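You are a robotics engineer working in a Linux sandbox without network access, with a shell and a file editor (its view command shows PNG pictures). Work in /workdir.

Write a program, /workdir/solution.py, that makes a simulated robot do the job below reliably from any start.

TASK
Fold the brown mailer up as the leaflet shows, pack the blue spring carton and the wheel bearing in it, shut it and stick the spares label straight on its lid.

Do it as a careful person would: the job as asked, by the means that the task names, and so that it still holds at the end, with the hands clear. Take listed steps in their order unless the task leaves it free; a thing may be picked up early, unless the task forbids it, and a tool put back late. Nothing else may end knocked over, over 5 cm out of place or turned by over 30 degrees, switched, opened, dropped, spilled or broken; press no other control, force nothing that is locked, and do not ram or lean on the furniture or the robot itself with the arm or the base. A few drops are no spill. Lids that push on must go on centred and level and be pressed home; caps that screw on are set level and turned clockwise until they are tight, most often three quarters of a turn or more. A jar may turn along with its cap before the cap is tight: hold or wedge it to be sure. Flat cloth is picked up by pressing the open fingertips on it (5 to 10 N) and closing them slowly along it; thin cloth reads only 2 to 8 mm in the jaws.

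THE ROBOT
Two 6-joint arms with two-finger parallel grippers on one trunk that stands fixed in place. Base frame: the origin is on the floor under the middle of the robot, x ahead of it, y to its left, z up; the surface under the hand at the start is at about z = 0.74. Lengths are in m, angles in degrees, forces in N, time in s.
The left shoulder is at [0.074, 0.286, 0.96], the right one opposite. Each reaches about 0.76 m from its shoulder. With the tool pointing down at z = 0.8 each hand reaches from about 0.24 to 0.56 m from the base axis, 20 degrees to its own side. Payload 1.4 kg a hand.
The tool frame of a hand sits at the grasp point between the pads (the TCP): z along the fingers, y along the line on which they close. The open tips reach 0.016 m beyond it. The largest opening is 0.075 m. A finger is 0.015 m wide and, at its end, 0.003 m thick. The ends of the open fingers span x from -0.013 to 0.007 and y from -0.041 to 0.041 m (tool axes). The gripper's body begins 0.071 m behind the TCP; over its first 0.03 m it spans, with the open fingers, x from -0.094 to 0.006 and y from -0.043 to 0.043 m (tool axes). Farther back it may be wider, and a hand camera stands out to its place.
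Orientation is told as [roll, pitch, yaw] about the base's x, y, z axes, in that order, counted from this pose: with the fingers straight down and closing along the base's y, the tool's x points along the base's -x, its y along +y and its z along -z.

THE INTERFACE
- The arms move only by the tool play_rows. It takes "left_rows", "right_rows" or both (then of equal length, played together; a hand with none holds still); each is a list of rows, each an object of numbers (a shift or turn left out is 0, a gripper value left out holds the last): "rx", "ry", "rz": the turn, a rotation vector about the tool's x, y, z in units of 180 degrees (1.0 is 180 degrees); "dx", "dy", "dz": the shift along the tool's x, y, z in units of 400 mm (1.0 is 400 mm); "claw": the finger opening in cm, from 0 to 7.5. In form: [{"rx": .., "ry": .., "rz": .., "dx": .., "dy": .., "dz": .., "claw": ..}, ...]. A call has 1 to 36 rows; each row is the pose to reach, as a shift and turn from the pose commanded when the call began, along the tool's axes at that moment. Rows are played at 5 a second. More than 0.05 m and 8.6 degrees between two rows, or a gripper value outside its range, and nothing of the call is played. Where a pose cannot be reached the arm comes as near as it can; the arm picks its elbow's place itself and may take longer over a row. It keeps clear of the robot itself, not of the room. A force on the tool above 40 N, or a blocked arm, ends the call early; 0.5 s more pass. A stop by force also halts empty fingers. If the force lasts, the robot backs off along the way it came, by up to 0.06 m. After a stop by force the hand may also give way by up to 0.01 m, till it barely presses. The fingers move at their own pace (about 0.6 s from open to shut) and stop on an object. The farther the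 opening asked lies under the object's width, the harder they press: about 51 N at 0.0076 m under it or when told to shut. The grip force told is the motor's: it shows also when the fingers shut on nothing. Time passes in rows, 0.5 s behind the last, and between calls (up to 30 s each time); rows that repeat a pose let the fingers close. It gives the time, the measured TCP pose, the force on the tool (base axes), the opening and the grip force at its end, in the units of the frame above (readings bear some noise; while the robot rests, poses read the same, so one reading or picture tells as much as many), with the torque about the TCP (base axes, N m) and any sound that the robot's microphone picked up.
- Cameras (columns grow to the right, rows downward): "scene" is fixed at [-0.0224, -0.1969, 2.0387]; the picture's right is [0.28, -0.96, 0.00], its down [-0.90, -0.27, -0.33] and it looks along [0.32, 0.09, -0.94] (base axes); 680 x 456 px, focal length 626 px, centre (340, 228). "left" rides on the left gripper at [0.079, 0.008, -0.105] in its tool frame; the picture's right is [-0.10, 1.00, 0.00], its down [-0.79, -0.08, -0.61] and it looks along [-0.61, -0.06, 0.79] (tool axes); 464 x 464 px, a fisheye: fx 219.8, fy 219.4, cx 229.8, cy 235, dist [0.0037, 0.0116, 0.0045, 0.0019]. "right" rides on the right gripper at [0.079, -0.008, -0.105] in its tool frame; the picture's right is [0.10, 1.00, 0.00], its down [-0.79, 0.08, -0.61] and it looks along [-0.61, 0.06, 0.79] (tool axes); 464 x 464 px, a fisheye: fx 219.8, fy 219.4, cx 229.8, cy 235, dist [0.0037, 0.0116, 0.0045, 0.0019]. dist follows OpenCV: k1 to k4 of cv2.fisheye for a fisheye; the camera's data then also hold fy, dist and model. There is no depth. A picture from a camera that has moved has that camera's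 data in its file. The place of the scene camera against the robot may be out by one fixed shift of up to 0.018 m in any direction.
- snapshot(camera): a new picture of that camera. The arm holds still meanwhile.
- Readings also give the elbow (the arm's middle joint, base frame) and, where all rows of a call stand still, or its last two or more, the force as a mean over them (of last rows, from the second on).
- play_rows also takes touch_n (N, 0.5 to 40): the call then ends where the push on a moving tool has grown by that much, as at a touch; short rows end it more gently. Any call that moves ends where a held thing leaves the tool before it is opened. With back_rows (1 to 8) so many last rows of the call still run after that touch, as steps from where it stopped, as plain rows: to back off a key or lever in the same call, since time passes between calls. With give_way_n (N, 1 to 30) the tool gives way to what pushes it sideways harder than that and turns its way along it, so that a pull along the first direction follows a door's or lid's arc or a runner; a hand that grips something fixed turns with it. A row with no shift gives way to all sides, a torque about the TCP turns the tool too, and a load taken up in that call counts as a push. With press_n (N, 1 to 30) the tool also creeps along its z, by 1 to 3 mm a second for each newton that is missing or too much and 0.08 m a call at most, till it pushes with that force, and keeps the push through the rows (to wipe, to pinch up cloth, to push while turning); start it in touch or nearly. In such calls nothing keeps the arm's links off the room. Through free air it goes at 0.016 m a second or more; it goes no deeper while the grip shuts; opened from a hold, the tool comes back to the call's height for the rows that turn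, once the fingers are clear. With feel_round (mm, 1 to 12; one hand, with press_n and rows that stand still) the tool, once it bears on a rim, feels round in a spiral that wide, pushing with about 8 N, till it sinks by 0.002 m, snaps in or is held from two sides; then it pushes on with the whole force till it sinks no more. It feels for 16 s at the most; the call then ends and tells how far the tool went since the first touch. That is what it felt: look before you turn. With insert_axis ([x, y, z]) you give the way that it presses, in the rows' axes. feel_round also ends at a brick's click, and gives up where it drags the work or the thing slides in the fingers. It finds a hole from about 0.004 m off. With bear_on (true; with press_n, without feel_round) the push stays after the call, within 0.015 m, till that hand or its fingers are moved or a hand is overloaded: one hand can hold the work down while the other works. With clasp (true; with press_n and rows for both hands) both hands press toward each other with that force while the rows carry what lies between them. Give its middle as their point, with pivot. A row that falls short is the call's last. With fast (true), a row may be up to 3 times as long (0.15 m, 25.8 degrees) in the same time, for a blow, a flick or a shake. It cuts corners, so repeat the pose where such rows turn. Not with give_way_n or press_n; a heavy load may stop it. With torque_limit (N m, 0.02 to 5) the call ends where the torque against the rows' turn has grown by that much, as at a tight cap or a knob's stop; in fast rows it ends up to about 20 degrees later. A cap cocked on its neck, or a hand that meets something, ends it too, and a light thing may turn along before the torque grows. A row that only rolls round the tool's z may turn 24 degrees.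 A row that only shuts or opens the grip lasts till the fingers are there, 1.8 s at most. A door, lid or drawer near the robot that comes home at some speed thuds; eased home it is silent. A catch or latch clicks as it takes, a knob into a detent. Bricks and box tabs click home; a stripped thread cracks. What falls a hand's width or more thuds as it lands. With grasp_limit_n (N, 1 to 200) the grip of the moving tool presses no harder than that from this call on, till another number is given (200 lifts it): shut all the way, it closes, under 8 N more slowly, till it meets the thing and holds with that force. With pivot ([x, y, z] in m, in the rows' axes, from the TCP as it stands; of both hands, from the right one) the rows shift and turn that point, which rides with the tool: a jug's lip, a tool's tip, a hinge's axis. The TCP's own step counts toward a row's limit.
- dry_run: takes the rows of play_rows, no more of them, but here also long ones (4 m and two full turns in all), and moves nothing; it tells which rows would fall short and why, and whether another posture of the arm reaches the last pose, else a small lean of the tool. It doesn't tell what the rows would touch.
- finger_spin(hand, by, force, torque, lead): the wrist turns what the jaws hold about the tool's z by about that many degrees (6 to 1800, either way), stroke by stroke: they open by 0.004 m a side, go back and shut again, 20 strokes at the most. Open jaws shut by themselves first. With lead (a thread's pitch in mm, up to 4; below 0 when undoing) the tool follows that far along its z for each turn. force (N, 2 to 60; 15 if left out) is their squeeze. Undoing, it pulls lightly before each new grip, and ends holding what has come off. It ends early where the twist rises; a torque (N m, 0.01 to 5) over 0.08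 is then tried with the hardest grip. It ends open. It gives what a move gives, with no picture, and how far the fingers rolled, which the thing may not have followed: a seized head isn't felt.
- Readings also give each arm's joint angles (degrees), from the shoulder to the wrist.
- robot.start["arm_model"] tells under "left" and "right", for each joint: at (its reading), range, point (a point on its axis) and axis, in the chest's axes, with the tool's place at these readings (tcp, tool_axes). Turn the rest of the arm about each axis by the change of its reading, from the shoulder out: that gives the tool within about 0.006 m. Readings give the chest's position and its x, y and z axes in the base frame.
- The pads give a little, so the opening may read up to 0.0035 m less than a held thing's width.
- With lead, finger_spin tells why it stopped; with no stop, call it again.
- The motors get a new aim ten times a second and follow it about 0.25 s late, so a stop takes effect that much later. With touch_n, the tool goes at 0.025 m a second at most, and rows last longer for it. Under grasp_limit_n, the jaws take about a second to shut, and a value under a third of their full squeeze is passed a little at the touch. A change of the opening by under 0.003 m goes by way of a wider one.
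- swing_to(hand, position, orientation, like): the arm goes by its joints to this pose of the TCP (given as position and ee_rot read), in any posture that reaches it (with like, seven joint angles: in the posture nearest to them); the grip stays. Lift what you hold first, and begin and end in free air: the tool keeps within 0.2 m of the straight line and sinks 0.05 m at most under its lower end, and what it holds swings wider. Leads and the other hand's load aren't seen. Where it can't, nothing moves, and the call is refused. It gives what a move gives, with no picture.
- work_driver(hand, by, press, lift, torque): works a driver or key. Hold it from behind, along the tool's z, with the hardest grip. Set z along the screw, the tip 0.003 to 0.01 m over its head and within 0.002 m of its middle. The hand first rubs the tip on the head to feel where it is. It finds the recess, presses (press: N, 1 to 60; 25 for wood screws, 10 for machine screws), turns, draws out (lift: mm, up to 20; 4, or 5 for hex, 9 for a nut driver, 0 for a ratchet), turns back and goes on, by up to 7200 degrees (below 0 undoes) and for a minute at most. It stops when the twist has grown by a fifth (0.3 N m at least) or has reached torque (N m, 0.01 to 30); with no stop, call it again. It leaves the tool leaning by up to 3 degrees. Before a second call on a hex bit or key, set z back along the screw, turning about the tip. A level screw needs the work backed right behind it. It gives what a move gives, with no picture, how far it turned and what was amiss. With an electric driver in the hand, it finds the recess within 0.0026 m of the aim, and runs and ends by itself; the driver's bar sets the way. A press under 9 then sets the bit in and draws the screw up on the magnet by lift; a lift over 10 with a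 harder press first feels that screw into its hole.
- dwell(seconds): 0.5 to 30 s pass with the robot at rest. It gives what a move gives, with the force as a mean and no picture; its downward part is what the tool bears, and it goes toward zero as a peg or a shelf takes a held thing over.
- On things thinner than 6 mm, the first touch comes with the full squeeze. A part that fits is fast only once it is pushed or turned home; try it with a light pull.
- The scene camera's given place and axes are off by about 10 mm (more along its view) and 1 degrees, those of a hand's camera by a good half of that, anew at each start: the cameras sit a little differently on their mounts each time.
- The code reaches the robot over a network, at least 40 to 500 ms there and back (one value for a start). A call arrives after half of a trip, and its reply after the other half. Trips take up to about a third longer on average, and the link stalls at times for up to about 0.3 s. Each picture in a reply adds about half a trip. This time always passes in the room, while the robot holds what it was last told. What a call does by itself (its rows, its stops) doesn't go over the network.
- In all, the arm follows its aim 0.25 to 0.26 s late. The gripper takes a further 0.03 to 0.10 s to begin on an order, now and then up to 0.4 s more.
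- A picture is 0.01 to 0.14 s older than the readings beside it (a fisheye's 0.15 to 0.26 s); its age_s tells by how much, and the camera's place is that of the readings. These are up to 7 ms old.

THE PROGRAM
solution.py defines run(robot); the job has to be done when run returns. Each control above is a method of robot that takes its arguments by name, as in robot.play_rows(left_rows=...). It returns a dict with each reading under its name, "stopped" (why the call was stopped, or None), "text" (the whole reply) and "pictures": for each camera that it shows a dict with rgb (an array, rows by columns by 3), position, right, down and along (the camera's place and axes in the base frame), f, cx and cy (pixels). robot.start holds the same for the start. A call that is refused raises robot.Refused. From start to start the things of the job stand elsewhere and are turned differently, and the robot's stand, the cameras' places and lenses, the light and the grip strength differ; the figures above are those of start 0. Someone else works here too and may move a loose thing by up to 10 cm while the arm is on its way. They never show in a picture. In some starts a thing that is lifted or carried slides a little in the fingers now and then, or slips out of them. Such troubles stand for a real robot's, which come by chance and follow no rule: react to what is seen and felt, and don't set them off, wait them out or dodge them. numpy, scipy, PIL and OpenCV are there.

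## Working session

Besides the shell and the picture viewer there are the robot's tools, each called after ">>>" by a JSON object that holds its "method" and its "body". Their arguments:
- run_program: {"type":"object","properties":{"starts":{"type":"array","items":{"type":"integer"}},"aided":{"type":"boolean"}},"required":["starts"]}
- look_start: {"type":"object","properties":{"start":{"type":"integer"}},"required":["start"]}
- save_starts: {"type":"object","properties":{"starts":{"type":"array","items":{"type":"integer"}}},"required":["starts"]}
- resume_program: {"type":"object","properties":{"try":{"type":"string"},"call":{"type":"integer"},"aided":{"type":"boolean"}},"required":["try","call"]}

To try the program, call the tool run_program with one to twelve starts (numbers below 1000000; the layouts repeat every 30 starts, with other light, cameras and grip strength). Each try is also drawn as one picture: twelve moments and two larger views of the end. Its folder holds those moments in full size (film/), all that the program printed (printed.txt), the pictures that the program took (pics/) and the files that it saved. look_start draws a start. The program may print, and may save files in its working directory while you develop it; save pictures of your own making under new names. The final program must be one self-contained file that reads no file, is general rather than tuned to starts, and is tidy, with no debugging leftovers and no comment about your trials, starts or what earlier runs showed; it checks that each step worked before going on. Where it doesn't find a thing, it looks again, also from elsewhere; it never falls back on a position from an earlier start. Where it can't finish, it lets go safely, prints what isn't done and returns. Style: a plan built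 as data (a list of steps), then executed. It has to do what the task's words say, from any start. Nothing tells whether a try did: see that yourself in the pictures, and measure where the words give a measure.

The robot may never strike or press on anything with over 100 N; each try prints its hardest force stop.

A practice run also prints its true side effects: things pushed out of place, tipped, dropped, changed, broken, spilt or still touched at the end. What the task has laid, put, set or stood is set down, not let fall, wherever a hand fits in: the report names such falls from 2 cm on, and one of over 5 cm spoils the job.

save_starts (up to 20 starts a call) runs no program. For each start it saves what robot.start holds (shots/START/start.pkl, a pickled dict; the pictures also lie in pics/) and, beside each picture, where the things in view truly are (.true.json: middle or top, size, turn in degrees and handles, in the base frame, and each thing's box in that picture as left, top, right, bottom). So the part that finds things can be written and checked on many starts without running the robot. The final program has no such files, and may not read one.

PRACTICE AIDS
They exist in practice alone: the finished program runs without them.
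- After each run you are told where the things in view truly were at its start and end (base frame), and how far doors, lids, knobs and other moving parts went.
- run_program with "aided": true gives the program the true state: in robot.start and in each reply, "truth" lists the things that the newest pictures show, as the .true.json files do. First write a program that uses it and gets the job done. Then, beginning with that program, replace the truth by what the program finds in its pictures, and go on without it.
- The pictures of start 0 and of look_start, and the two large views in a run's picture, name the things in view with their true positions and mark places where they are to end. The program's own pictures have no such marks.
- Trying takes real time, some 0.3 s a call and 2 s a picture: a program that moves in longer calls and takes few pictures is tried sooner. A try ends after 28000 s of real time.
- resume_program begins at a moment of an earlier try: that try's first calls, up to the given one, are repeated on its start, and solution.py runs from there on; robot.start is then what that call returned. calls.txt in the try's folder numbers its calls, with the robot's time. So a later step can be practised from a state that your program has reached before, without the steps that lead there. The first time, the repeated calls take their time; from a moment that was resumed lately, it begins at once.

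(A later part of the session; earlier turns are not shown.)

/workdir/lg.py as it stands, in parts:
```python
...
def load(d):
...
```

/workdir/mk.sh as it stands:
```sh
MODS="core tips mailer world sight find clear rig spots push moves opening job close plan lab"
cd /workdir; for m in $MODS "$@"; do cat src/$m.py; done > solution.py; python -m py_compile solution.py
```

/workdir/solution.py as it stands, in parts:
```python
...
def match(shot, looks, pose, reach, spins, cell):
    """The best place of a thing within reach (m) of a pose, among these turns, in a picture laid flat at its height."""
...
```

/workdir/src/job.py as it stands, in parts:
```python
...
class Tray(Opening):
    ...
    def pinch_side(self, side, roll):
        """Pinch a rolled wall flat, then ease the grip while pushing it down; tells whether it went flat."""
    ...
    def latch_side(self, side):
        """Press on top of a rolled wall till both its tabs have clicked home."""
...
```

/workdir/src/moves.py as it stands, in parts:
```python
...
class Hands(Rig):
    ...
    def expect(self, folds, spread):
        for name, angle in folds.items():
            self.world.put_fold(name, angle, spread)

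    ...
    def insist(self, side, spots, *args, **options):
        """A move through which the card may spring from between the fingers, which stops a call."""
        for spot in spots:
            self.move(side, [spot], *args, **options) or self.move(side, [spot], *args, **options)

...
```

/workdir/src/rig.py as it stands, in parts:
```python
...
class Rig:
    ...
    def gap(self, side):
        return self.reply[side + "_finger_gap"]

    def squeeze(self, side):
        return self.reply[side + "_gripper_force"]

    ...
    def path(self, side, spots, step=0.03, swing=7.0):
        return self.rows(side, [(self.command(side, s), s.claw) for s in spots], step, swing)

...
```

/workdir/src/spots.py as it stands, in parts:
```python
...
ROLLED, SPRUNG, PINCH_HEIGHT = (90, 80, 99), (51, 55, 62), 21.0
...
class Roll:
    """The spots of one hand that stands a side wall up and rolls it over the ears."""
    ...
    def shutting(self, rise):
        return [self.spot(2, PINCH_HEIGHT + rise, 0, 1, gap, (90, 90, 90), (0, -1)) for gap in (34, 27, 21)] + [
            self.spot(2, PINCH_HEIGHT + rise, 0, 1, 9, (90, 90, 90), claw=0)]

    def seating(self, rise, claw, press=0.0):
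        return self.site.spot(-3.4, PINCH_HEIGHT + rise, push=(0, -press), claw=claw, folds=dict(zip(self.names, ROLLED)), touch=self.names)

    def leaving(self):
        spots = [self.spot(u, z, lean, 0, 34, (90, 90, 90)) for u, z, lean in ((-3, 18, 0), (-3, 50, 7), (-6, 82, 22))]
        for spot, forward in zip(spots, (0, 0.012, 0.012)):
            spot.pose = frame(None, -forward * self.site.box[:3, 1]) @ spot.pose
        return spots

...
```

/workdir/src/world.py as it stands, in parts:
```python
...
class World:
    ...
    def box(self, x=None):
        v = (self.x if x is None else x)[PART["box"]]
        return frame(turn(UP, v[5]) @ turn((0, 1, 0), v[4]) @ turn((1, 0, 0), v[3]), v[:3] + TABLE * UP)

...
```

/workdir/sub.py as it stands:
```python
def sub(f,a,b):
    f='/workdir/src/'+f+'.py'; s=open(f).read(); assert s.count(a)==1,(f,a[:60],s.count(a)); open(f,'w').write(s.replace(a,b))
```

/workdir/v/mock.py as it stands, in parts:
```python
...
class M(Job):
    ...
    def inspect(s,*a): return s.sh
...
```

```bash
cd /workdir; cat runs/048_start2/notes.txt
```

```text
228 job R[89 3 24]g9/42F[-3 2 0] fw=86 bw=87 l=5 tf=44 lfe=-5 rfe=90 rbe=90 row=90 rwt=70 riw=110 box 442 157 -91
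228 sq R[89 3 24]g9/42F[-3 2 0]
229 claw13.5 R[89 3 24]g14/0F[-1 1 0] riw=107
229 {} 13.9 0.4 dt 1.7
230 claw0.0 R[89 3 24]g10/6F[-1 1 1] riw=109
230 {'grasp_limit_n': 6} 10.3 5.6 dt 2.8
231 claw13.5 R[90 2 24]g13/0F[0 0 0]
231 {} 13.2 0.1 dt 1.4
232 claw0.0 R[89 1 23]g9/5F[-1 0 0] riw=110
232 {'grasp_limit_n': 4} 9.2 4.9 dt 3.0
233 claw13.5 R[91 1 22]g13/0F[-1 0 0]
233 {} 13.1 0.0 dt 1.6
234 claw0.0 R[90 0 23]g9/12F[0 0 0]
234 {'grasp_limit_n': 9} 9.2 12.1 dt 3.0
235 claw14.0 R[88 0 23]g14/1F[0 0 0] rwt=72 riw=101
235 {'grasp_limit_n': 200} 14.2 0.8 dt 1.7
236 claw9.0 R[90 0 23]g9/5F[1 -1 0] rwt=70 riw=110
236 {} 9.2 5.4 dt 2.0
237 claw14.0 R[89 0 23]g14/0F[2 -1 0] riw=105
237 {'grasp_limit_n': 200} 14.2 0.1 dt 1.4
238 !! stopped in the held thing left the tool; the commanded pose is now the
239 heed L[-37 30 190]g2/57F[0 0 8] riw=109
239 claw9.5 R[89 0 24]g10/6F[0 0 0]
239 {} 9.9 5.8 dt 2.4
240 claw14.0 R[89 0 24]g14/0F[0 0 0]
240 {'grasp_limit_n': 200} 14.0 0.1 dt 1.7
241 claw10.0 R[89 0 24]g10/1F[0 0 0]
241 {} 10.3 1.2 dt 2.0
242 claw14.0 R[89 0 24]g14/0F[0 0 0]
242 {} 14.2 0.0 dt 1.4
243 claw0.0 R[90 0 24]g9/23F[0 0 0]
243 {'grasp_limit_n': 6} 8.9 23.2 dt 3.0
244 job R[89 -1 22]g9/23F[-1 1 8]
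245 job R[89 -2 19]g17/0F[1 -1 0] riw=107
246 look s 51 0.76 0 dbox -15 -0 0.1 row-68 rwt-70 riw-107
246 end
246 label true [533. 151. 13.] -19.1
```

```bash
cd /workdir && cat > e5.py <<'E'
from sub import sub
sub('job','''        self.insist(side, [roll.seating(rise, width + 4), roll.seating(rise, width - 0.3)], rest=4, grasp_limit_n=200)
        self.insist(side, [roll.seating(rise - 5, None, 5)], 0.003, rest=3)
''','''        for _ in range(4):
            self.insist(side, [roll.seating(rise, width + 4.5)], rest=2, grasp_limit_n=6)
            self.insist(side, [roll.seating(rise, width + 0.3)], rest=6)
            if 2.5 < self.squeeze(side) < 11:
                break
        self.insist(side, [roll.seating(rise - 5, None, 6)], 0.003, rest=3)
''')
E
python e5.py; cat > src/z5.py <<'E'
AT={2:('044_start2',227),6:('044_start6',226),14:('044_start14',240)}
RESUME=lambda s:AT[s]
def job(x):
    side=R; roll=Roll(x.world.box(),side)
    x.insist(side,[roll.shutting(0)[0]])
    x.pinch_side(side,roll)
    x.insist(side, roll.leaving(), 0.015, rest=0, grasp_limit_n=200)
    x.expect(dict(zip(roll.names, (*ROLLED, 90, 90))), 2)
    x.inspect(side, roll.names[0])
    x.latch_side(side)
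E
sh mk.sh z5
```

```text
(no output)
```

>>> {"method": "resume_program", "body": {"try": "044_start2", "call": 227, "aided": true}}

```text
start 2: the program ran to its end; ended at 575 s after 21 calls; force stops 0; side effects: sp box flap is still touched; picture: runs/049_start2/film.png
truly, at the start (base frame, m): brown mailer middle [0.482, -0.135, 0.741], turned -109.0 degrees; blue spring carton middle [0.406, 0.163, 0.749], turned -151.0 degrees; brown mailer inside top [0.486, -0.136, 0.743], turned -109.0 degrees; wheel bearing middle [0.571, 0.121, 0.748], turned -164.0 degrees; spares label middle [0.584, -0.396, 0.815], turned -110.0 degrees; brown mailer right front ear middle [0.365, -0.216, 0.741], turned to -0.0 degrees (shut 90.0, open 0.0); brown mailer right wall top middle [0.432, -0.282, 0.741], turned to 0.0 degrees (shut 90.0, open 0.0); brown mailer right outer wall middle [0.442, -0.251, 0.741], turned to -0.0 degrees (shut 90.0, open 0.0); brown mailer right inner wall middle [0.421, -0.313, 0.741], turned to 0.0 degrees (shut 90.0, open 0.0); brown mailer front wall middle [0.401, -0.107, 0.741], turned to 0.0 degrees (shut 90.0, open 0.0); brown mailer right back ear middle [0.525, -0.271, 0.741], turned to 0.0 degrees (shut 90.0, open 0.0); brown mailer back wall middle [0.564, -0.163, 0.741], turned to -0.0 degrees (shut 90.0, open 0.0); brown mailer left front ear middle [0.44, 0.001, 0.741], turned to -0.0 degrees (shut 90.0, open 0.0); brown mailer right lid wing middle [0.611, -0.288, 0.741], turned to 0.0 degrees (shut 90.0, open 0.0); brown mailer left outer wall middle [0.522, -0.018, 0.741], turned to -0.0 degrees (shut 90.0, open 0.0); label feeder middle [0.62, -0.409, 0.777], turned -110.0 degrees
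truly, at the end (base frame, m): brown mailer middle [0.443, 0.157, 0.741], turned -91.0 degrees; blue spring carton middle [0.379, 0.526, 0.749], turned -142.0 degrees; brown mailer inside top [0.447, 0.156, 0.743], turned -91.0 degrees; wheel bearing middle [0.52, 0.525, 0.748], turned -122.0 degrees; spares label middle [0.584, -0.396, 0.815], turned -110.0 degrees; brown mailer right wall top middle [0.442, 0.066, 0.802], turned to 69.9 degrees (shut 90.0, open 0.0); brown mailer tuck flap middle [0.477, 0.156, 0.928], turned to 44.0 degrees (shut 90.0, open 0.0); brown mailer right inner wall middle [0.442, 0.071, 0.774], turned to 107.3 degrees (shut 90.0, open 0.0); brown mailer right outer wall middle [0.442, 0.063, 0.771], turned to 89.7 degrees (shut 90.0, open 0.0); brown mailer right front ear middle [0.408, 0.067, 0.771], turned to 89.5 degrees (shut 90.0, open 0.0); brown mailer right lid wing middle [0.497, 0.052, 0.856], turned to 0.3 degrees (shut 90.0, open 0.0); brown mailer lid middle [0.498, 0.156, 0.855], turned to 3.5 degrees (shut 90.0, open 0.0); brown mailer left lid wing middle [0.5, 0.259, 0.856], turned to 0.4 degrees (shut 90.0, open 0.0); brown mailer front wall middle [0.385, 0.157, 0.771], turned to 85.9 degrees (shut 90.0, open 0.0); brown mailer back wall middle [0.5, 0.156, 0.771], turned to 89.0 degrees (shut 90.0, open 0.0); brown mailer left back ear middle [0.502, 0.27, 0.77], turned to -1.1 degrees (shut 90.0, open 0.0)
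truly, parts that move: brown mailer right front ear turns from 90 (shut) to 0 (open) degrees: -0 at the start, -0 to 90.2 on the way, 89.5 at the end; brown mailer right wall top turns from 90 (shut) to 0 (open) degrees: 0 at the start, 0 to 98.4 on the way, 69.9 at the end; brown mailer right outer wall turns from 90 (shut) to 0 (open) degrees: -0 at the start, -0 to 90.3 on the way, 89.7 at the end; brown mailer right inner wall turns from 90 (shut) to 0 (open) degrees: 0 at the start, 0 to 110.8 on the way, 107.3 at the end; brown mailer front wall turns from 90 (shut) to 0 (open) degrees: 0 at the start, 0 to 86.1 on the way, 85.9 at the end; brown mailer right back ear turns from 90 (shut) to 0 (open) degrees: 0 at the start, 0 to 0 on the way, 0 at the end; brown mailer back wall turns from 90 (shut) to 0 (open) degrees: -0 at the start, -0 to 89.2 on the way, 89 at the end; brown mailer left front ear turns from 90 (shut) to 0 (open) degrees: -0 at the start, -0 to -0 on the way, -0 at the end
```

```bash
cd /workdir; cat runs/049_start2/notes.txt; cat src/close.py src/plan.py
```

```text
228 job R[77 2 24]g34/0F[2 -1 0] fw=86 bw=88 l=4 tf=44 lfe=-5 rfe=89 rbe=90 row=89 rwt=94 riw=53 box 442 157 -91
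229 pinch_s R[78 2 24]g34/1F[1 -1 2]
230 pinch_s R[81 2 23]g25/1F[-4 3 2] row=90 rwt=98 riw=59
231 !! stopped in the held thing left the tool; the commanded pose is now the
232 heed L[-37 30 191]g2/58F[-1 0 8] row=89 rwt=85 riw=79
232 pinch_s R[84 3 25]g21/1F[0 0 0]
233 pinch_s R[84 1 22]g21/1F[2 -1 2] rwt=86
234 pinch_s R[89 2 23]g9/42F[-2 1 1] rwt=69 riw=111
235 pinch_s R[88 1 21]g13/0F[1 0 0] riw=107
236 pinch_s R[88 0 21]g10/6F[2 -1 0] riw=109
237 pinch_s R[88 -2 19]g10/6F[1 0 7]
238 pinch_s R[90 -3 18]g17/0F[2 -1 0]
239 job R[90 -3 18]g34/0F[0 0 1]
240 job R[92 -18 44]g34/0F[2 -2 0]
241 job R[89 -17 77]g34/0F[-2 1 -1]
242 look r 123 0.85 4 [0 -2 0] dbox -16 -0 0.0 rwt+10 riw-10
243 latch_s R[71 -3 73]g0/44F[0 0 1]
244 latch_s R[73 -6 55]g0/44F[0 -1 7]
246 latch_s R[74 -8 53]g0/44F[0 -1 11] riw=107
247 latch_s R[73 -6 83]g0/44F[-1 0 -1]
247 FAIL no click was heard
248 look s 66 0.94 0 dbox -16 -0 0.0 rwt+10 riw-8
248 end
248 label true [534. 148. 13.] -19.2


# ---------------------------------------------- packing, shutting and labelling

PACKING_PLACES = [(x, y, yaw) for y in (0.03, 0.01, 0.055) for x in (0.425, 0.41, 0.44) for yaw in (-87, -83, -91)]
SHUTTING, PROPPING = Stance("right", "back wall", -1, -38, 0), Stance("left", "back wall", -1, 39, -10)
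WING_BEND = 168.0
DABS = ((-8, 24), (0, 2), (0, -17), (0, -36), (-20, -36), (20, -36), (20, 36), (-20, 36))
DAB_YAWS = {"left": (-20, -45, 10), "right": (195, 220, 165)}
SHUT = {"back wall": 90, "lid": 90, "tuck flap": 88, "left lid wing": 90, "right lid wing": 90}

LabelWay = namedtuple("LabelWay", "stance take lay yaw")


def lid_hold(side, lag):
    """The tuck flap taken from one side, which leaves the other side's wing free."""
    return Stance(side, "tuck flap", SIGN[side], 56, 52, lag)


def packed_pose(box, name, yaw, across):
    """Where an item lies in the mailer, when the hand that has it in this grip points toward the lid."""
    return box @ frame(turn(UP, 90 - yaw), (across, 0.005, CARD + ITEMS[name][2] / 2))


class Job(Tray):
    """Filling the mailer, shutting it and sticking the label on."""

    def closing_margin(self, box, least):
        """The room for all that follows the side walls, with the mailer at this place."""
        def wing(side):
            stance = lid_hold(other(side), 33 if side == "left" else settled(FLAP_BEND))
            spots = [holding(box, stance, 6), handle(box, stance, back=55, claw=56)]
            spots = spots + self.flap_path(box, stance)[-1:] if side == "left" else assuming(spots, {"left lid wing": UPRIGHT})
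            return self.worst(least, lambda: self.margin(stance.side, spots, None, least), lambda: self.wing_way(box, side, stance, least)[1])

        wings = {f"{side} lid wing": UPRIGHT for side in SIDES}
        shutting = assuming([straddling(box, SHUTTING, *state) for state in ((86, 2, 52, 56, 100, 18), (89, 30, 74, 56, 100), (90, 50, 107))]
                            + [on_lid(box, SHUTTING, 90, 90, 60, 0, 7)], wings)
        propping = assuming([backing(box, PROPPING, 22, 45), backing(box, PROPPING, 14, 0, 8)], shutting[1].folds)
        packing = [Spot(packed_pose(box, name, 0, PACKED[name]) @ grip_on(name, 0, PACK_PITCH), claw=0.047, box=box) for name in ITEMS]
        return self.worst(least, lambda: self.fits([box]), lambda: (self.on_table(box[:3, 3]) - 0.06, "table's edge"),
                          lambda: min(self.reach("left", spot)[0] for spot in packing),
                          lambda: self.margin("right", [holding(box, HOLDS["left"], 6), *shutting], None, least),
                          lambda: self.margin("left", propping, self.balls_at("right", shutting[1]), least),
                          lambda: wing("left"), lambda: wing("right"), lambda: self.label_way(box, least)[1])

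    def present_for_packing(self):
        with self.without(*ITEMS):
            goal = need(self.choose([placed(*p) for p in PACKING_PLACES], self.closing_margin, 0.008, -0.005),
                        "there is no room to shut the mailer")
        self.hold(HOLDS["left"])
        self.shift_box(goal)
        self.let_go()
        self.park("right")
        self.places["packing"] = goal

    def is_packed(self, name):
        """Whether an item lies on the mailer's floor, clear of where the wings and the tuck flap go."""
        outline = carry(inverse(self.world.box()) @ self.things[name].pose, LOOKS[name].parts[0][0])
        return (np.abs(outline[:, :2] - (0, 0.004)) < (0.075, 0.054)).all()

    def pack(self, name):
        def goal(height=0.0):
            return raised(packed_pose(self.world.box(), name, grip[0], across), height)

        def clearance(across):
            middle = packed_pose(box, name, 0, across)[None, :3, 3]
            return min([0.036] + [self.things[item].distance(middle)[0] for item in inside])

        box, inside = self.world.box(), [item for item in ITEMS if item != name and self.is_packed(item)]
        across = max((PACKED[name], -PACKED[name], 0.04, -0.04), key=clearance)
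        with self.without(*inside):
            grip = self.grip_for(name, (PACK_PITCH,), lambda yaw: [packed_pose(box, name, yaw, across)])
        if grip is None:
            self.move_aside(name)
            return
        outside = (np.abs(carry(inverse(box), self.things[name].pose[:3, 3])[:2]) > (0.09, 0.056)).any()
        self.park("right")
        self.take(name, grip_on(name, *grip))
        if outside:
            self.bring(frame(None, box[:3, :3] @ (-0.16 - across, -0.035, 0)) @ goal(CARRY_HEIGHT))
            self.move("left", [self.shifted("left", 74 - CARRY_HEIGHT), Spot(frame(None, -0.04 * box[:3, 1]) @ goal(74) @ self.load.grip)], rest=2)
            self.check_load()
            self.look("left")
            self.move("left", [Spot(goal(70) @ self.load.grip)], 0.015, rest=0)
        self.set_down(goal())
        self.move("left", [self.shifted("left", 25), Spot(frame(None, -0.04 * box[:3, 1]) @ goal(85) @ grip_on(name, *grip))], 0.015)
        self.things[name] = Block(name, goal())
        if not self.see(name, self.look("left")):
            self.search(name)

    def inspect_contents(self):
        """See from above that both items lie in the mailer; from then on they go with it."""
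        self.park("left")
        shot = self.look("scene")
        for name in ITEMS:
            self.see(name, shot)
            if not self.is_packed(name):
                raise Fail(f"the {name} isn't in the mailer")
        self.finished.update(ITEMS)
        self.things = {name: thing for name, thing in self.things.items() if name not in ITEMS}

    def wing_way(self, box, side, stance, least=-1.0):
        def judge(stick, least):
            return self.margin(side, self.sweep_path(box, f"{side} lid wing", stick, WING_BEND), mate, least)

        mate = self.balls_at(stance.side, holding(box, stance))
        return self.choose(STICKS["lid wing"], judge, 0.017, least), self.chosen

    def fold_wing(self, side):
        self.hold(lid_hold(other(side), self.world.fold("tuck flap")))
        self.sweep(side, f"{side} lid wing", self.wing_way(self.world.box(), side, self.holder)[0], WING_BEND, 2.4, 3)

    def flap_path(self, box, stance):
        return [handle(box, stance, UPRIGHT, (0, -6), lag, np.interp(lag, (40, FLAP_BEND), (0, -14))) for lag in steps(stance.lag, FLAP_BEND, 8)]

    def bend_flap(self):
        """Bend the tuck flap over, so that it stays about half way."""
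        self.hold(lid_hold("right", self.world.fold("tuck flap")))
        self.park("left")
        self.move("right", self.flap_path(self.held_box, self.holder), 0.015, rest=4)
        self.check_hold()
        self.holder = self.holder._replace(lag=settled(FLAP_BEND))
        self.move("right", [handle(self.held_box, self.holder, UPRIGHT, (0, -6), lid=8)], 0.015)
        self.let_go()
        self.inspect("right", "tuck flap")

    def lid_state(self):
        return [self.world.fold(name) for name in ("back wall", "lid", "tuck flap")]

    def guide(self, lead, *states):
        """Take the lid and its tuck flap through these states with the right hand, and see where they have got to."""
        lead = self.trace("right", [straddling(self.world.box(), SHUTTING, *state) for state in states], lead)
        self.expect(dict(zip(("back wall", "lid", "tuck flap"), states[-1])), 4)
        self.look("right")
        return lead

    def shut(self):
        """Lower the lid with one fingertip on it and one on its tuck flap, curling the flap in behind the front wall."""
        if self.holder:
            self.let_go()
        self.park("left")
        self.arrive("right", lambda: straddling(self.world.box(), SHUTTING, *self.lid_state(), 56, 100, 18))
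        wall, lid, flap = self.lid_state()
        lead = self.guide(np.zeros(3), (wall, lid, flap, 56, 100, 3),
                          *((89, max(angle, lid), flap + more, 56, 100) for angle, more in ((8, 12), (16, 18), (30, 22))))
        self.prop_back()
        lead = self.guide(lead, (90, 40, 76, 56, 100))
        lead = self.guide(lead, (90, 44, 80), (90, 46, 94), (90, 48, 107), (90, 50, 107))
        for flap in (108, 111, 114):
            if self.stands("tuck flap", 103):
                break
            lead = self.guide(lead, (90, 50, flap))
        self.guide(lead, (90, 58, 107), (90, 66, 106), (90, 71, 104))
        self.press_lid()

    def prop_back(self):
        """Stand the left hand behind the mailer, so that it can't slide away."""
        self.arrive("left", lambda: backing(self.world.box(), PROPPING, 22, 45))
        box = self.world.box()
        self.move("left", [backing(box, PROPPING, 12, 12), backing(box, PROPPING, 0, 8)], 0.012, rest=1)
        self.move("left", [backing(box, PROPPING), backing(box, PROPPING, 0, 0, 8)], 0.005, 2.5, 2)

    def press_lid(self):
        box = self.world.box()
        self.move("right", [on_lid(box, SHUTTING, 72, 100, TUCK_GAP, 0, 2), on_lid(box, SHUTTING, 73, 90, 60, 0, 2)], 0.006, 3, 2)
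        self.move("right", [on_lid(box, SHUTTING, a, 90, 60, 0, 3) for a in (80, 86, 90)], 0.006, 3, 2)
        self.move("right", [on_lid(box, SHUTTING, 90, 90, 60, 0, 7)], 0.006, 3, 2)
        self.move("right", [on_lid(box, SHUTTING, 90, 90, 60), on_lid(box, SHUTTING, 90, 95, 60, 50)], 0.012, rest=2)
        self.move("left", [backing(box, PROPPING), backing(box, PROPPING, 12, 12), backing(box, PROPPING, 22, 70)], 0.015)
        self.expect({"back wall": 90, "lid": 90, "tuck flap": 88}, 3)
        self.world.loosen_box(0.003, 1.5)
        for side in SIDES:
            self.park(side)
        self.inspect("scene", "lid")

    def label_way(self, box, least=0.002):
        """How one hand can both take the label and lay it on the mailer, and how the other one dabs it."""
        def on_box(spots):
            for spot in spots:
                spot.box = box
            return assuming(spots, SHUT)

        @cache
        def taking(stance, lean):
            return (1.0, "") if self.label else self.margin(stance.side, Tab(self.things["feeder"].pose, stance).taking(lean), None, least)

        @cache
        def laying(stance, lean):
            return self.margin(stance.side, on_box(Tab(goal, stance).laying(lean)), None, least)

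        def judge(way, least):
            side = way.stance.side
            dabs = on_box([dabbing(goal, way.yaw, *DABS[0], height, 5 * (height == 0)) for height in (0, 25)])
            lying = on_box(Tab(goal, way.stance).laying(way.lay))[2:]
            return self.worst(least, lambda: taking(way.stance, way.take), lambda: laying(way.stance, way.lay),
                              lambda: self.margin(other(side), dabs, self.balls_at(side, lying[0]), least),
                              lambda: self.margin(side, lying[1:], self.balls_at(other(side), dabs[0]), least))

        goal = box @ frame(None, LABEL_PLACE)
        stances = [self.label] if self.label else self.stances("label", (0, 15, -15, 30, -30, 45, -45, 60, -60), sides=SIDES[::-1])
        ways = [LabelWay(stance, *leans, yaw) for leans in ((54, 52), (46, 52), (46, 44), (36, 52), (36, 44), (28, 52), (36, 36))
                for stance in stances for yaw in DAB_YAWS[other(stance.side)]]
        return self.choose(ways, judge, 0.008, least), self.chosen

    def label_goal(self):
        return self.world.box() @ frame(None, LABEL_PLACE)

    def has_label(self):
        return self.label is not None or "label" in self.finished

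    def take_label(self):
        """Pinch the label's free end and pull it off the feeder."""
        def spots():
            return Tab(self.things["feeder"].pose, way.stance).taking(way.take)

        way = need(self.label_way(self.world.box(), -0.004)[0], "no hand can carry the label to the lid")
        side = way.stance.side
        self.park(other(side))
        self.arrive(side, lambda: spots()[0], "feeder")
        self.trace(side, spots()[2:3], self.trace(side, spots()[:2]))
        self.move(side, spots()[3:4], rest=5, grasp_limit_n=200)
        self.move(side, spots()[4:], 0.008)
        self.label = way.stance
        self.go(side, Tab(self.label_goal(), way.stance).laying(way.lay)[0])
        shot = self.look("scene")
        if sample(shot.evidence("dark"), shot.project(carry(self.things["feeder"].pose, disc(0.02, 0)))[None]).mean() < -0.4:
            self.label = None

    def dab(self, side, yaw, place, stay=False):
        """Press the shut fingers on a point of the lid, given from the middle of the label's place."""
        def spot(height, press=0.0):
            return dabbing(self.label_goal(), yaw, *place, height, press)

        if apart(self.tool(side), spot(0).pose)[0] > 0.1:
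            self.arrive(side, lambda: spot(35))
        self.move(side, [spot(14)], 0.012, rest=0)
        self.move(side, [spot(0), spot(0, 5)], 0.005, rest=2)
        if not stay:
            self.move(side, [spot(0), spot(14)], 0.012, rest=0)

    def lay_label(self):
        """Lay the label on the lid and pin it with the other hand; while it lies askew, peel it off and lay it anew."""
        def spots():
            return Tab(self.label_goal() @ correction, way.stance).laying(way.lay)

        way, correction = need(self.label_way(self.world.box(), -0.01)[0], "no hand can lay the label on the lid"), frame()
        side, mate = way.stance.side, other(way.stance.side)
        for attempt in range(3):
            self.arrive(side, lambda: spots()[0])
            way_down = spots()
            self.trace(side, way_down[2:3], self.trace(side, way_down[1:2] * 3))
            found = locate(self.look("scene"), LOOKS["label's far half"], self.label_goal(), 0.025)
            if attempt == 2 or found.agreement < 0.7 or self.is_straight(found.pose):
                break
            correction = inverse(found.pose) @ self.label_goal() @ correction
            self.dab(mate, way.yaw, (SIGN[mate] * 45, 24), stay=True)
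            self.move(side, way_down[1::-1], 0.006)
            self.move(mate, [self.shifted(mate, 30)], 0.012)
            self.park(mate)
            self.world.loosen_box(0.003, 1.5)
        self.dab(mate, way.yaw, DABS[0], stay=True)
        self.insist(side, way_down[3:4], rest=4)
        self.label = None
        self.finished.add("label")
        self.insist(side, way_down[4:], 0.006, rest=0)
        self.move(mate, [self.shifted(mate, 20)], 0.012, rest=0)
        self.park(side)
        self.world.loosen_box(0.003, 1.5)

    def is_straight(self, label):
        off = inverse(self.label_goal()) @ label
        return np.less(np.abs((*off[:2, 3], heading(off))), (0.011, 0.007, 4.5)).all()

    def press_label(self):
        """Dab the whole label down, from its middle outward."""
        def judge(way, least):
            return self.margin(way[0], [dabbing(self.label_goal(), way[1], *place, 0, 5) for place in DABS], None, least)

        self.look("scene")
        sides = sorted(SIDES, key=lambda side: apart(self.tool(side), self.label_goal())[0])
        side, yaw = self.choose([(side, yaw) for side in sides for yaw in DAB_YAWS[side]], judge, 0.012, -1)
        self.park(other(side))
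        for place in DABS[1:]:
            self.dab(side, yaw, place)
        self.move(side, [self.shifted(side, 30)])
        self.park(side)
        self.finished.add("pressing")

    def inspect_label(self):
        found = locate(self.look("scene"), LOOKS["label"], self.label_goal(), 0.03)
        if found.agreement > 0.7 and self.is_straight(found.pose):
            self.finished.add("inspection")


# -------------------------------------------------------------------- the plan

Step = namedtuple("Step", "words action check panels", defaults=[()])
TRIES = 5

ASIDE = [Step(f"get the {name} out of the way", (Job.put_aside, name), (Job.is_aside, name)) for name in ITEMS]
PRESENT = Step("bring the mailer to where it can be shut", (Job.present_for_packing,), (Job.is_at, "packing"))


def folding(words, action, panel, angle, *others):
    """A step that is done once a panel stands at this angle at least."""
    return Step(words, action, (Job.stands, panel, angle), (panel, *others))


def side_stage(side):
    wall = f"{side} outer wall"
    return [Step(f"bring the {side} side within reach", (Job.present, side), (Job.is_at, side)),
            *(folding(f"fold the {side} {end} ear in", (Job.fold_ear, side, end), f"{side} {end} ear", 75) for end in ("front", "back")),
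            folding(f"crease the {side} side", (Job.crease_side, side), wall, 12),
            Step(f"roll the {side} wall over the ears", (Job.roll_side, side), (Job.is_rolled, side), [wall]),
            Step(f"click the {side} wall's tabs home", (Job.latch_side, side), (Job.is_finished, side), [wall])]


# Each stage is a list of steps. After a mishap its steps are gone through again, and those whose check holds are skipped.
PLAN = [
    [Step("find the things", (Job.survey,), (Job.has_station,))],
    [*ASIDE,
     Step("push the blank within reach", (Job.push_blank,), (Job.within_reach,)),
     Step("pick the tuck flap up", (Job.pick_up, "tuck flap", "left"), (Job.has_handle,), ["tuck flap"]),
     Step("draw the blank to where there is room", (Job.drag,), (Job.is_at_station,), ["tuck flap"]),
     folding("pick the front wall up", (Job.pick_up, "front wall", *SIDES), "front wall", RAISED),
     folding("stand the front wall up", (Job.raise_front,), "front wall", 80),
     folding("stand the back wall up", (Job.raise_back,), "back wall", 73, "lid", "tuck flap")],
    [*ASIDE, *side_stage("right")],
    side_stage("left"),
    [PRESENT,
     *(Step(f"pack the {name}", (Job.pack, name), (Job.is_packed, name)) for name in ITEMS),
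     Step("see that both lie in the mailer", (Job.inspect_contents,), (Job.is_finished, "carton"))],
    [PRESENT,
     folding("fold the lid's left wing in", (Job.fold_wing, "left"), "left lid wing", 84),
     folding("bend the tuck flap", (Job.bend_flap,), "tuck flap", 42),
     folding("fold the lid's right wing in", (Job.fold_wing, "right"), "right lid wing", 84)],
    [folding("shut the lid", (Job.shut,), "lid", 84, "tuck flap")],
    [Step("take the label", (Job.take_label,), (Job.has_label,)),
     Step("lay the label on the lid", (Job.lay_label,), (Job.is_finished, "label")),
     Step("press the label down", (Job.press_label,), (Job.is_finished, "pressing")),
     Step("see that the label sits straight", (Job.inspect_label,), (Job.is_finished, "inspection"))],
]


def perform(job, step):
    """Do a step unless it is done; once more if it didn't take."""
    (action, *arguments), (check, *conditions) = step.action, step.check
    for _ in range(2):
        if check(job, *conditions):
            return
        print(step.words)
        action(job, *arguments)
    if not check(job, *conditions):
        raise Fail("it didn't take")


def complete(job, stage):
    """Work through a stage, beginning anew after a mishap; gives the steps that are left undone."""
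    left = stage
    for attempt in range(TRIES):
        try:
            if attempt:
                job.recover(left[0].panels)
            for number, step in enumerate(stage):
                left = stage[number:]
                perform(job, step)
            return []
        except (Fail, job.robot.Refused) as trouble:
            print(f"Trouble while trying to {left[0].words}: {trouble}")
    return left


def execute(job, plan):
    for number, stage in enumerate(plan):
        left = complete(job, stage)
        if left:
            with suppress(Fail, job.robot.Refused):
                job.clear_hands()
            print("Not done:", "; ".join(step.words for step in chain(left, *plan[number + 1:])))
            return
    print("The mailer is packed, shut and labelled.")
```

```bash
cd /workdir && cat > v/t40.py <<'E'
import sys; sys.path.insert(0,'/workdir'); import lg,re,numpy as np
for run in sys.argv[1:]:
    run,_,rng=run.partition(':')
    L={d['n']:d for d in lg.load(run)}
    for l in open('/workdir/runs/%s/notes.txt'%run):
        m=re.match(r'(\d+) (pinch_s|claw\S+|job|latch_s) ([RL])(\[.*?\])g.*?F(\[.*?\])',l)
        if not m: continue
        n=int(m[1]); d=L.get(n)
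        if rng and not int(rng.split('-')[0])<=n<=int(rng.split('-')[1]): continue
        s='right' if m[3]=='R' else 'left'; T={t['name'][13:]:t for t in d.get('truth',[]) if t['name'].startswith('brown')}
        a=[T.get(k,{}).get('now',np.nan) for k in (s+' outer wall',s+' wall top',s+' inner wall',s+' front ear',s+' back ear','front wall','back wall')]
        if d[s+'_finger_gap']>.02: continue
        o,t,i=np.radians(np.cumsum(a[:3])); u=-(59.2*np.cos(o)+6.8*np.cos(t)+57.8*np.cos(i)); z=59.2*np.sin(o)+6.8*np.sin(t)+57.8*np.sin(i)
        print(run[:3],run[9:],n,m[2][:5],m[4],'g%.1f/%.0f'%(d[s+'_finger_gap']*1e3,d[s+'_gripper_force']),m[5],*a,'| u%.1f z%.1f'%(u,z))
E
python v/t40.py 048_start2 049_start2 044_start0 044_start18 044_start4:290-360 044_start6:224-255 044_start14:240-270; grep -n "wall top\|inner wall\|tab" src/mailer.py | head
```

```text
048 2 228 job [89 3 24] g8.7/42 [-3 2 0] 89.9 70.4 109.7 89.5 nan 86.0 87.0 | u6.3 z3.7
048 2 229 claw1 [89 3 24] g13.9/0 [-1 1 0] 89.7 69.7 106.7 89.5 nan 86.0 87.0 | u10.0 z3.9
048 2 230 claw0 [89 3 24] g10.3/6 [-1 1 1] 89.9 69.5 108.6 89.5 nan 86.0 87.0 | u8.3 z3.8
048 2 231 claw1 [90 2 24] g13.2/0 [0 0 0] 89.8 69.6 108.4 89.5 nan 86.0 87.1 | u8.4 z3.8
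048 2 232 claw0 [89 1 23] g9.2/5 [-1 0 0] 90.0 69.8 110.3 89.6 nan 86.0 86.6 | u6.3 z3.7
048 2 233 claw1 [91 1 22] g13.1/0 [-1 0 0] 89.8 69.5 109.2 89.5 nan 86.0 86.6 | u7.7 z3.8
048 2 234 claw0 [90 0 23] g9.2/12 [0 0 0] 89.9 70.3 109.8 89.6 nan 86.0 86.8 | u6.3 z3.7
048 2 235 claw1 [88 0 23] g14.2/1 [0 0 0] 89.4 72.1 101.2 89.4 nan 86.0 86.9 | u13.2 z4.0
048 2 236 claw9 [90 0 23] g9.2/5 [1 -1 0] 90.0 69.8 110.3 89.6 nan 86.0 86.8 | u6.3 z3.7
048 2 237 claw1 [89 0 23] g14.2/0 [2 -1 0] 89.6 70.0 105.4 89.5 nan 86.0 86.8 | u11.0 z4.0
048 2 239 claw9 [89 0 24] g9.9/6 [0 0 0] 89.9 69.4 109.0 89.5 nan 86.0 87.6 | u8.0 z3.8
048 2 240 claw1 [89 0 24] g14.0/0 [0 0 0] 89.8 69.5 108.8 89.5 nan 86.0 87.6 | u8.1 z3.8
048 2 241 claw1 [89 0 24] g10.3/1 [0 0 0] 89.8 69.5 108.9 89.5 nan 86.0 87.6 | u8.0 z3.8
048 2 242 claw1 [89 0 24] g14.2/0 [0 0 0] 89.8 69.6 108.7 89.5 nan 85.9 87.6 | u8.1 z3.8
048 2 243 claw0 [90 0 24] g8.9/23 [0 0 0] 90.0 70.2 109.9 89.6 nan 85.9 86.8 | u6.3 z3.7
048 2 244 job [89 -1 22] g8.9/23 [-1 1 8] 89.9 70.4 109.6 89.5 nan 85.9 86.9 | u6.4 z3.7
048 2 245 job [89 -2 19] g16.7/0 [1 -1 0] 89.7 69.7 106.7 89.5 nan 85.9 86.9 | u10.0 z3.9
049 2 234 pinch [89 2 23] g8.6/42 [-2 1 1] 90.0 69.3 110.8 89.6 nan 85.9 89.0 | u6.3 z3.8
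049 2 235 pinch [88 1 21] g13.4/0 [1 0 0] 89.7 69.7 106.6 89.5 nan 85.9 89.0 | u10.1 z3.9
049 2 236 pinch [88 0 21] g10.1/6 [2 -1 0] 89.9 69.4 108.8 89.5 nan 85.9 88.9 | u8.2 z3.8
049 2 237 pinch [88 -2 19] g10.0/6 [1 0 7] 89.9 69.5 109.0 89.5 nan 85.9 89.0 | u7.9 z3.8
049 2 238 pinch [90 -3 18] g16.8/0 [2 -1 0] 89.8 69.5 108.8 89.5 nan 85.9 88.9 | u8.1 z3.8
049 2 243 latch [71 -3 73] g0.0/44 [0 0 1] 89.8 69.6 108.4 89.5 nan 85.9 88.9 | u8.4 z3.8
049 2 244 latch [73 -6 55] g0.0/44 [0 -1 7] 89.8 70.0 107.9 89.5 nan 85.9 89.0 | u8.5 z3.8
049 2 246 latch [74 -8 53] g0.0/44 [0 -1 11] 89.7 70.3 107.1 89.5 nan 85.9 89.0 | u9.0 z3.8
049 2 247 latch [73 -6 83] g0.0/44 [-1 0 -1] 89.7 69.9 107.3 89.5 nan 85.9 89.0 | u9.2 z3.9
044 0 256 pinch [90 2 23] g8.4/42 [-1 1 1] 90.0 69.3 110.8 89.6 89.6 86.2 85.9 | u6.3 z3.8
044 0 257 pinch [89 1 21] g9.5/9 [1 -1 7] 89.9 72.2 107.9 89.5 89.5 86.2 85.9 | u6.4 z3.5
044 0 258 pinch [89 -1 15] g17.0/0 [2 -2 0] 89.7 76.4 102.7 89.5 89.5 86.2 85.9 | u7.5 z3.0
044 0 263 latch [72 -1 74] g0.1/37 [0 0 1] 89.6 77.6 101.5 89.5 89.5 86.2 85.9 | u7.5 z2.9
044 0 264 latch [73 -5 54] g0.1/37 [1 -2 8] 90.3 80.6 98.6 89.9 89.9 86.2 85.9 | u7.5 z2.5
044 0 265 latch [72 -2 83] g0.1/38 [0 0 0] 89.6 80.6 98.6 89.5 89.5 86.2 85.9 | u7.5 z2.6
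044 0 315 pinch [-87 1 20] g8.5/44 [1 0 1] 89.9 70.4 109.7 89.5 89.5 86.1 nan | u6.3 z3.7
044 0 316 pinch [-87 0 18] g9.1/8 [1 -1 8] 89.8 73.6 106.6 89.5 89.5 86.1 nan | u6.3 z3.3
044 0 317 pinch [-88 2 18] g17.1/0 [0 0 0] 89.6 76.9 102.2 89.5 89.5 86.1 nan | u7.5 z3.0
044 0 322 latch [-71 2 71] g0.0/38 [0 0 1] 89.6 78.1 101.0 89.5 89.5 nan nan | u7.5 z2.9
044 0 323 latch [-72 0 55] g0.0/37 [0 -1 7] 89.6 80.7 98.5 89.5 89.5 nan nan | u7.5 z2.6
044 0 324 latch [-72 -1 85] g0.0/37 [0 0 -1] 89.6 80.7 98.5 89.5 89.5 nan nan | u7.5 z2.6
044 18 193 pinch [88 2 25] g8.6/43 [1 0 2] 89.9 70.6 109.5 89.5 89.5 86.7 87.1 | u6.3 z3.7
044 18 194 pinch [88 0 23] g8.5/44 [3 -1 8] 90.0 71.1 109.0 89.6 89.6 86.7 87.2 | u6.3 z3.6
044 18 195 pinch [88 0 16] g16.5/0 [0 0 0] 89.6 77.4 101.7 89.5 89.5 86.7 87.3 | u7.5 z2.9
044 18 200 latch [69 -2 74] g0.1/46 [0 0 2] 89.6 78.4 100.8 89.5 89.5 86.7 87.4 | u7.4 z2.8
044 18 201 latch [73 -5 55] g0.1/46 [1 -1 8] 89.8 80.5 98.8 89.5 89.5 86.7 87.5 | u7.4 z2.6
044 18 202 latch [71 -4 83] g0.1/47 [-1 0 -1] 89.6 80.5 98.7 89.5 89.5 86.7 87.5 | u7.5 z2.6
044 18 252 pinch [-91 -6 18] g8.7/44 [1 0 0] 89.9 71.7 108.5 89.5 89.5 86.0 nan | u6.2 z3.5
044 18 253 pinch [-91 -7 17] g8.7/43 [-1 -1 8] 89.9 71.8 108.4 89.5 89.5 86.0 nan | u6.3 z3.5
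044 18 254 pinch [-93 -10 10] g16.5/0 [0 -1 0] 89.6 78.7 100.5 89.5 89.5 86.0 nan | u7.5 z2.8
044 18 259 latch [-75 -3 65] g0.1/46 [0 0 1] 89.6 78.9 100.2 89.5 89.5 86.0 nan | u7.6 z2.8
044 18 260 latch [-74 -3 56] g0.1/45 [0 0 8] 90.0 80.5 98.7 89.6 89.6 86.0 nan | u7.5 z2.5
044 18 261 latch [-74 -6 78] g0.1/46 [0 1 0] 89.6 80.5 98.7 89.5 89.5 86.0 nan | u7.5 z2.6
044 4 296 pinch [92 -4 19] g8.8/40 [0 0 0] 89.9 72.1 108.1 89.5 89.5 86.1 87.3 | u6.3 z3.5
044 4 297 pinch [91 -6 17] g9.2/9 [1 -1 6] 89.8 74.0 106.1 89.5 89.5 86.1 87.4 | u6.4 z3.3
044 4 298 pinch [92 -6 15] g17.1/0 [2 -1 0] 89.6 78.6 100.5 89.5 89.5 86.1 87.4 | u7.6 z2.8
044 4 303 latch [70 -4 76] g0.0/39 [0 0 0] 89.6 78.9 100.3 89.5 89.5 86.1 87.5 | u7.5 z2.8
044 4 304 latch [74 -10 54] g0.0/40 [0 -1 7] 89.8 80.4 98.8 89.5 89.5 86.1 87.5 | u7.5 z2.6
044 4 305 latch [72 -5 87] g0.0/39 [-2 3 -2] 89.6 80.4 98.8 89.5 89.5 86.1 87.5 | u7.5 z2.6
044 4 355 pinch [-88 -6 18] g8.7/41 [2 0 0] 89.9 71.9 108.3 89.5 89.5 86.0 nan | u6.3 z3.5
044 4 356 pinch [-87 -7 16] g9.6/9 [1 -1 5] 89.8 74.0 106.2 89.5 89.5 86.0 nan | u6.3 z3.3
044 4 357 pinch [-90 -7 16] g16.9/0 [-1 -1 1] 89.6 79.0 100.2 89.5 89.5 86.0 nan | u7.5 z2.8
044 6 227 pinch [89 0 22] g8.3/41 [0 0 1] 90.0 68.9 111.1 89.6 89.6 86.0 86.3 | u6.3 z3.8
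044 6 228 pinch [89 -1 20] g8.3/41 [1 -1 7] 90.0 69.1 111.0 89.6 89.6 86.0 86.3 | u6.3 z3.8
044 6 229 pinch [87 0 18] g16.6/0 [0 -1 1] 89.2 74.1 97.1 89.4 89.4 86.0 86.2 | u15.3 z4.2
044 6 251 pinch [88 -7 12] g8.7/41 [-1 0 0] 90.0 69.1 111.0 89.6 89.6 85.8 89.3 | u6.3 z3.8
044 6 252 pinch [88 -8 10] g8.7/42 [-2 1 5] 90.0 69.2 110.9 89.6 89.6 85.8 89.2 | u6.3 z3.8
044 6 253 pinch [89 -8 9] g17.4/0 [2 -2 0] 89.8 69.6 108.6 89.5 89.5 85.8 89.2 | u8.2 z3.8
044 14 241 pinch [90 1 21] g8.5/43 [-2 1 1] 90.0 68.9 111.1 89.6 89.6 86.4 86.3 | u6.3 z3.8
044 14 242 pinch [89 0 20] g8.5/42 [0 0 8] 90.0 68.8 111.2 89.6 89.6 86.4 86.3 | u6.3 z3.9
044 14 243 pinch [89 0 14] g17.6/1 [1 -1 0] 89.5 70.7 103.8 89.5 89.5 86.4 86.3 | u11.9 z4.0
044 14 266 pinch [82 -4 15] g18.8/1 [-4 3 0] 89.2 65.4 103.6 89.5 89.5 85.4 90.2 | u17.1 z5.5
044 14 267 pinch [87 -3 14] g8.4/42 [-2 2 0] 90.0 68.8 111.2 89.6 89.6 85.4 90.1 | u6.3 z3.9
044 14 268 pinch [87 -4 13] g8.4/42 [-2 1 6] 90.0 68.7 111.3 89.6 89.6 85.4 90.1 | u6.3 z3.9
044 14 269 pinch [84 -3 12] g16.8/0 [-2 1 0] 89.4 67.0 104.4 89.6 89.5 85.4 90.0 | u14.9 z4.9
31:        "wall top": ("outer wall", (152.4, 0), [(152.4, -53.5), (159.2, -53.4), (159.2, 53.4), (152.4, 53.5)]),
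32:        "inner wall": ("wall top", (159.2, 0), inner + [(x, -y) for x, y in inner[::-1]]),
```

```bash
cd /workdir && cat > e6.py <<'E'
from sub import sub
sub('job','''        for _ in range(4):
            self.insist(side, [roll.seating(rise, width + 4.5)], rest=2, grasp_limit_n=6)
            self.insist(side, [roll.seating(rise, width + 0.3)], rest=6)
            if 2.5 < self.squeeze(side) < 11:
                break
        self.insist(side, [roll.seating(rise - 5, None, 6)], 0.003, rest=3)
''','''        for _ in range(6):
            self.insist(side, [roll.seating(rise, width + 4.5)], rest=2, grasp_limit_n=8)
            self.insist(side, [roll.seating(rise, width)], rest=7)
            if 1000 * self.gap(side) < width + 1 and self.squeeze(side) < 14:
                break
        self.insist(side, [roll.seating(rise - 5, None, 8)], 0.003, rest=3)
''')
E
python e6.py; sh mk.sh z5
```

```text
(no output)
```

>>> {"method": "resume_program", "body": {"try": "044_start2", "call": 227, "aided": true}}

```text
start 2: the program ran to its end; ended at 570 s after 21 calls; force stops 0; side effects: sp box flap is still touched; picture: runs/050_start2/film.png
truly, at the start (base frame, m): brown mailer middle [0.482, -0.135, 0.741], turned -109.0 degrees; blue spring carton middle [0.406, 0.163, 0.749], turned -151.0 degrees; brown mailer inside top [0.486, -0.136, 0.743], turned -109.0 degrees; wheel bearing middle [0.571, 0.121, 0.748], turned -164.0 degrees; spares label middle [0.584, -0.396, 0.815], turned -110.0 degrees; brown mailer right front ear middle [0.365, -0.216, 0.741], turned to -0.0 degrees (shut 90.0, open 0.0); brown mailer right wall top middle [0.432, -0.282, 0.741], turned to 0.0 degrees (shut 90.0, open 0.0); brown mailer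 right outer wall middle [0.442, -0.251, 0.741], turned to -0.0 degrees (shut 90.0, open 0.0); brown mailer right inner wall middle [0.421, -0.313, 0.741], turned to 0.0 degrees (shut 90.0, open 0.0); brown mailer front wall middle [0.401, -0.107, 0.741], turned to 0.0 degrees (shut 90.0, open 0.0); brown mailer right back ear middle [0.525, -0.271, 0.741], turned to 0.0 degrees (shut 90.0, open 0.0); brown mailer back wall middle [0.564, -0.163, 0.741], turned to -0.0 degrees (shut 90.0, open 0.0); brown mailer left front ear middle [0.44, 0.001, 0.741], turned to -0.0 degrees (shut 90.0, open 0.0); brown mailer right lid wing middle [0.611, -0.288, 0.741], turned to 0.0 degrees (shut 90.0, open 0.0); brown mailer left outer wall middle [0.522, -0.018, 0.741], turned to -0.0 degrees (shut 90.0, open 0.0); label feeder middle [0.62, -0.409, 0.777], turned -110.0 degrees
truly, at the end (base frame, m): brown mailer middle [0.442, 0.157, 0.741], turned -91.0 degrees; blue spring carton middle [0.379, 0.526, 0.749], turned -142.0 degrees; brown mailer inside top [0.446, 0.157, 0.743], turned -91.0 degrees; wheel bearing middle [0.52, 0.525, 0.748], turned -122.0 degrees; spares label middle [0.584, -0.396, 0.815], turned -110.0 degrees; brown mailer right wall top middle [0.441, 0.067, 0.801], turned to 80.5 degrees (shut 90.0, open 0.0); brown mailer tuck flap middle [0.478, 0.157, 0.928], turned to 43.3 degrees (shut 90.0, open 0.0); brown mailer right inner wall middle [0.441, 0.071, 0.773], turned to 98.7 degrees (shut 90.0, open 0.0); brown mailer right lid wing middle [0.498, 0.053, 0.856], turned to 0.3 degrees (shut 90.0, open 0.0); brown mailer right outer wall middle [0.441, 0.064, 0.771], turned to 89.6 degrees (shut 90.0, open 0.0); brown mailer right front ear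 middle [0.407, 0.067, 0.771], turned to 89.5 degrees (shut 90.0, open 0.0); brown mailer lid middle [0.499, 0.156, 0.855], turned to 6.1 degrees (shut 90.0, open 0.0); brown mailer left lid wing middle [0.5, 0.26, 0.856], turned to 0.4 degrees (shut 90.0, open 0.0); brown mailer front wall middle [0.383, 0.158, 0.771], turned to 86.0 degrees (shut 90.0, open 0.0); brown mailer back wall middle [0.5, 0.156, 0.771], turned to 86.7 degrees (shut 90.0, open 0.0); brown mailer left back ear middle [0.502, 0.271, 0.77], turned to -1.2 degrees (shut 90.0, open 0.0)
truly, parts that move: brown mailer right front ear turns from 90 (shut) to 0 (open) degrees: -0 at the start, -0 to 90.4 on the way, 89.5 at the end; brown mailer right wall top turns from 90 (shut) to 0 (open) degrees: 0 at the start, 0 to 98.5 on the way, 80.5 at the end; brown mailer right outer wall turns from 90 (shut) to 0 (open) degrees: -0 at the start, -0 to 90.4 on the way, 89.6 at the end; brown mailer right inner wall turns from 90 (shut) to 0 (open) degrees: 0 at the start, 0 to 110.4 on the way, 98.7 at the end; brown mailer front wall turns from 90 (shut) to 0 (open) degrees: 0 at the start, 0 to 86.1 on the way, 86 at the end; brown mailer right back ear turns from 90 (shut) to 0 (open) degrees: 0 at the start, 0 to 0 on the way, 0 at the end; brown mailer back wall turns from 90 (shut) to 0 (open) degrees: -0 at the start, -0 to 87.9 on the way, 86.7 at the end; brown mailer left front ear turns from 90 (shut) to 0 (open) degrees: -0 at the start, -0 to -0 on the way, -0 at the end
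```

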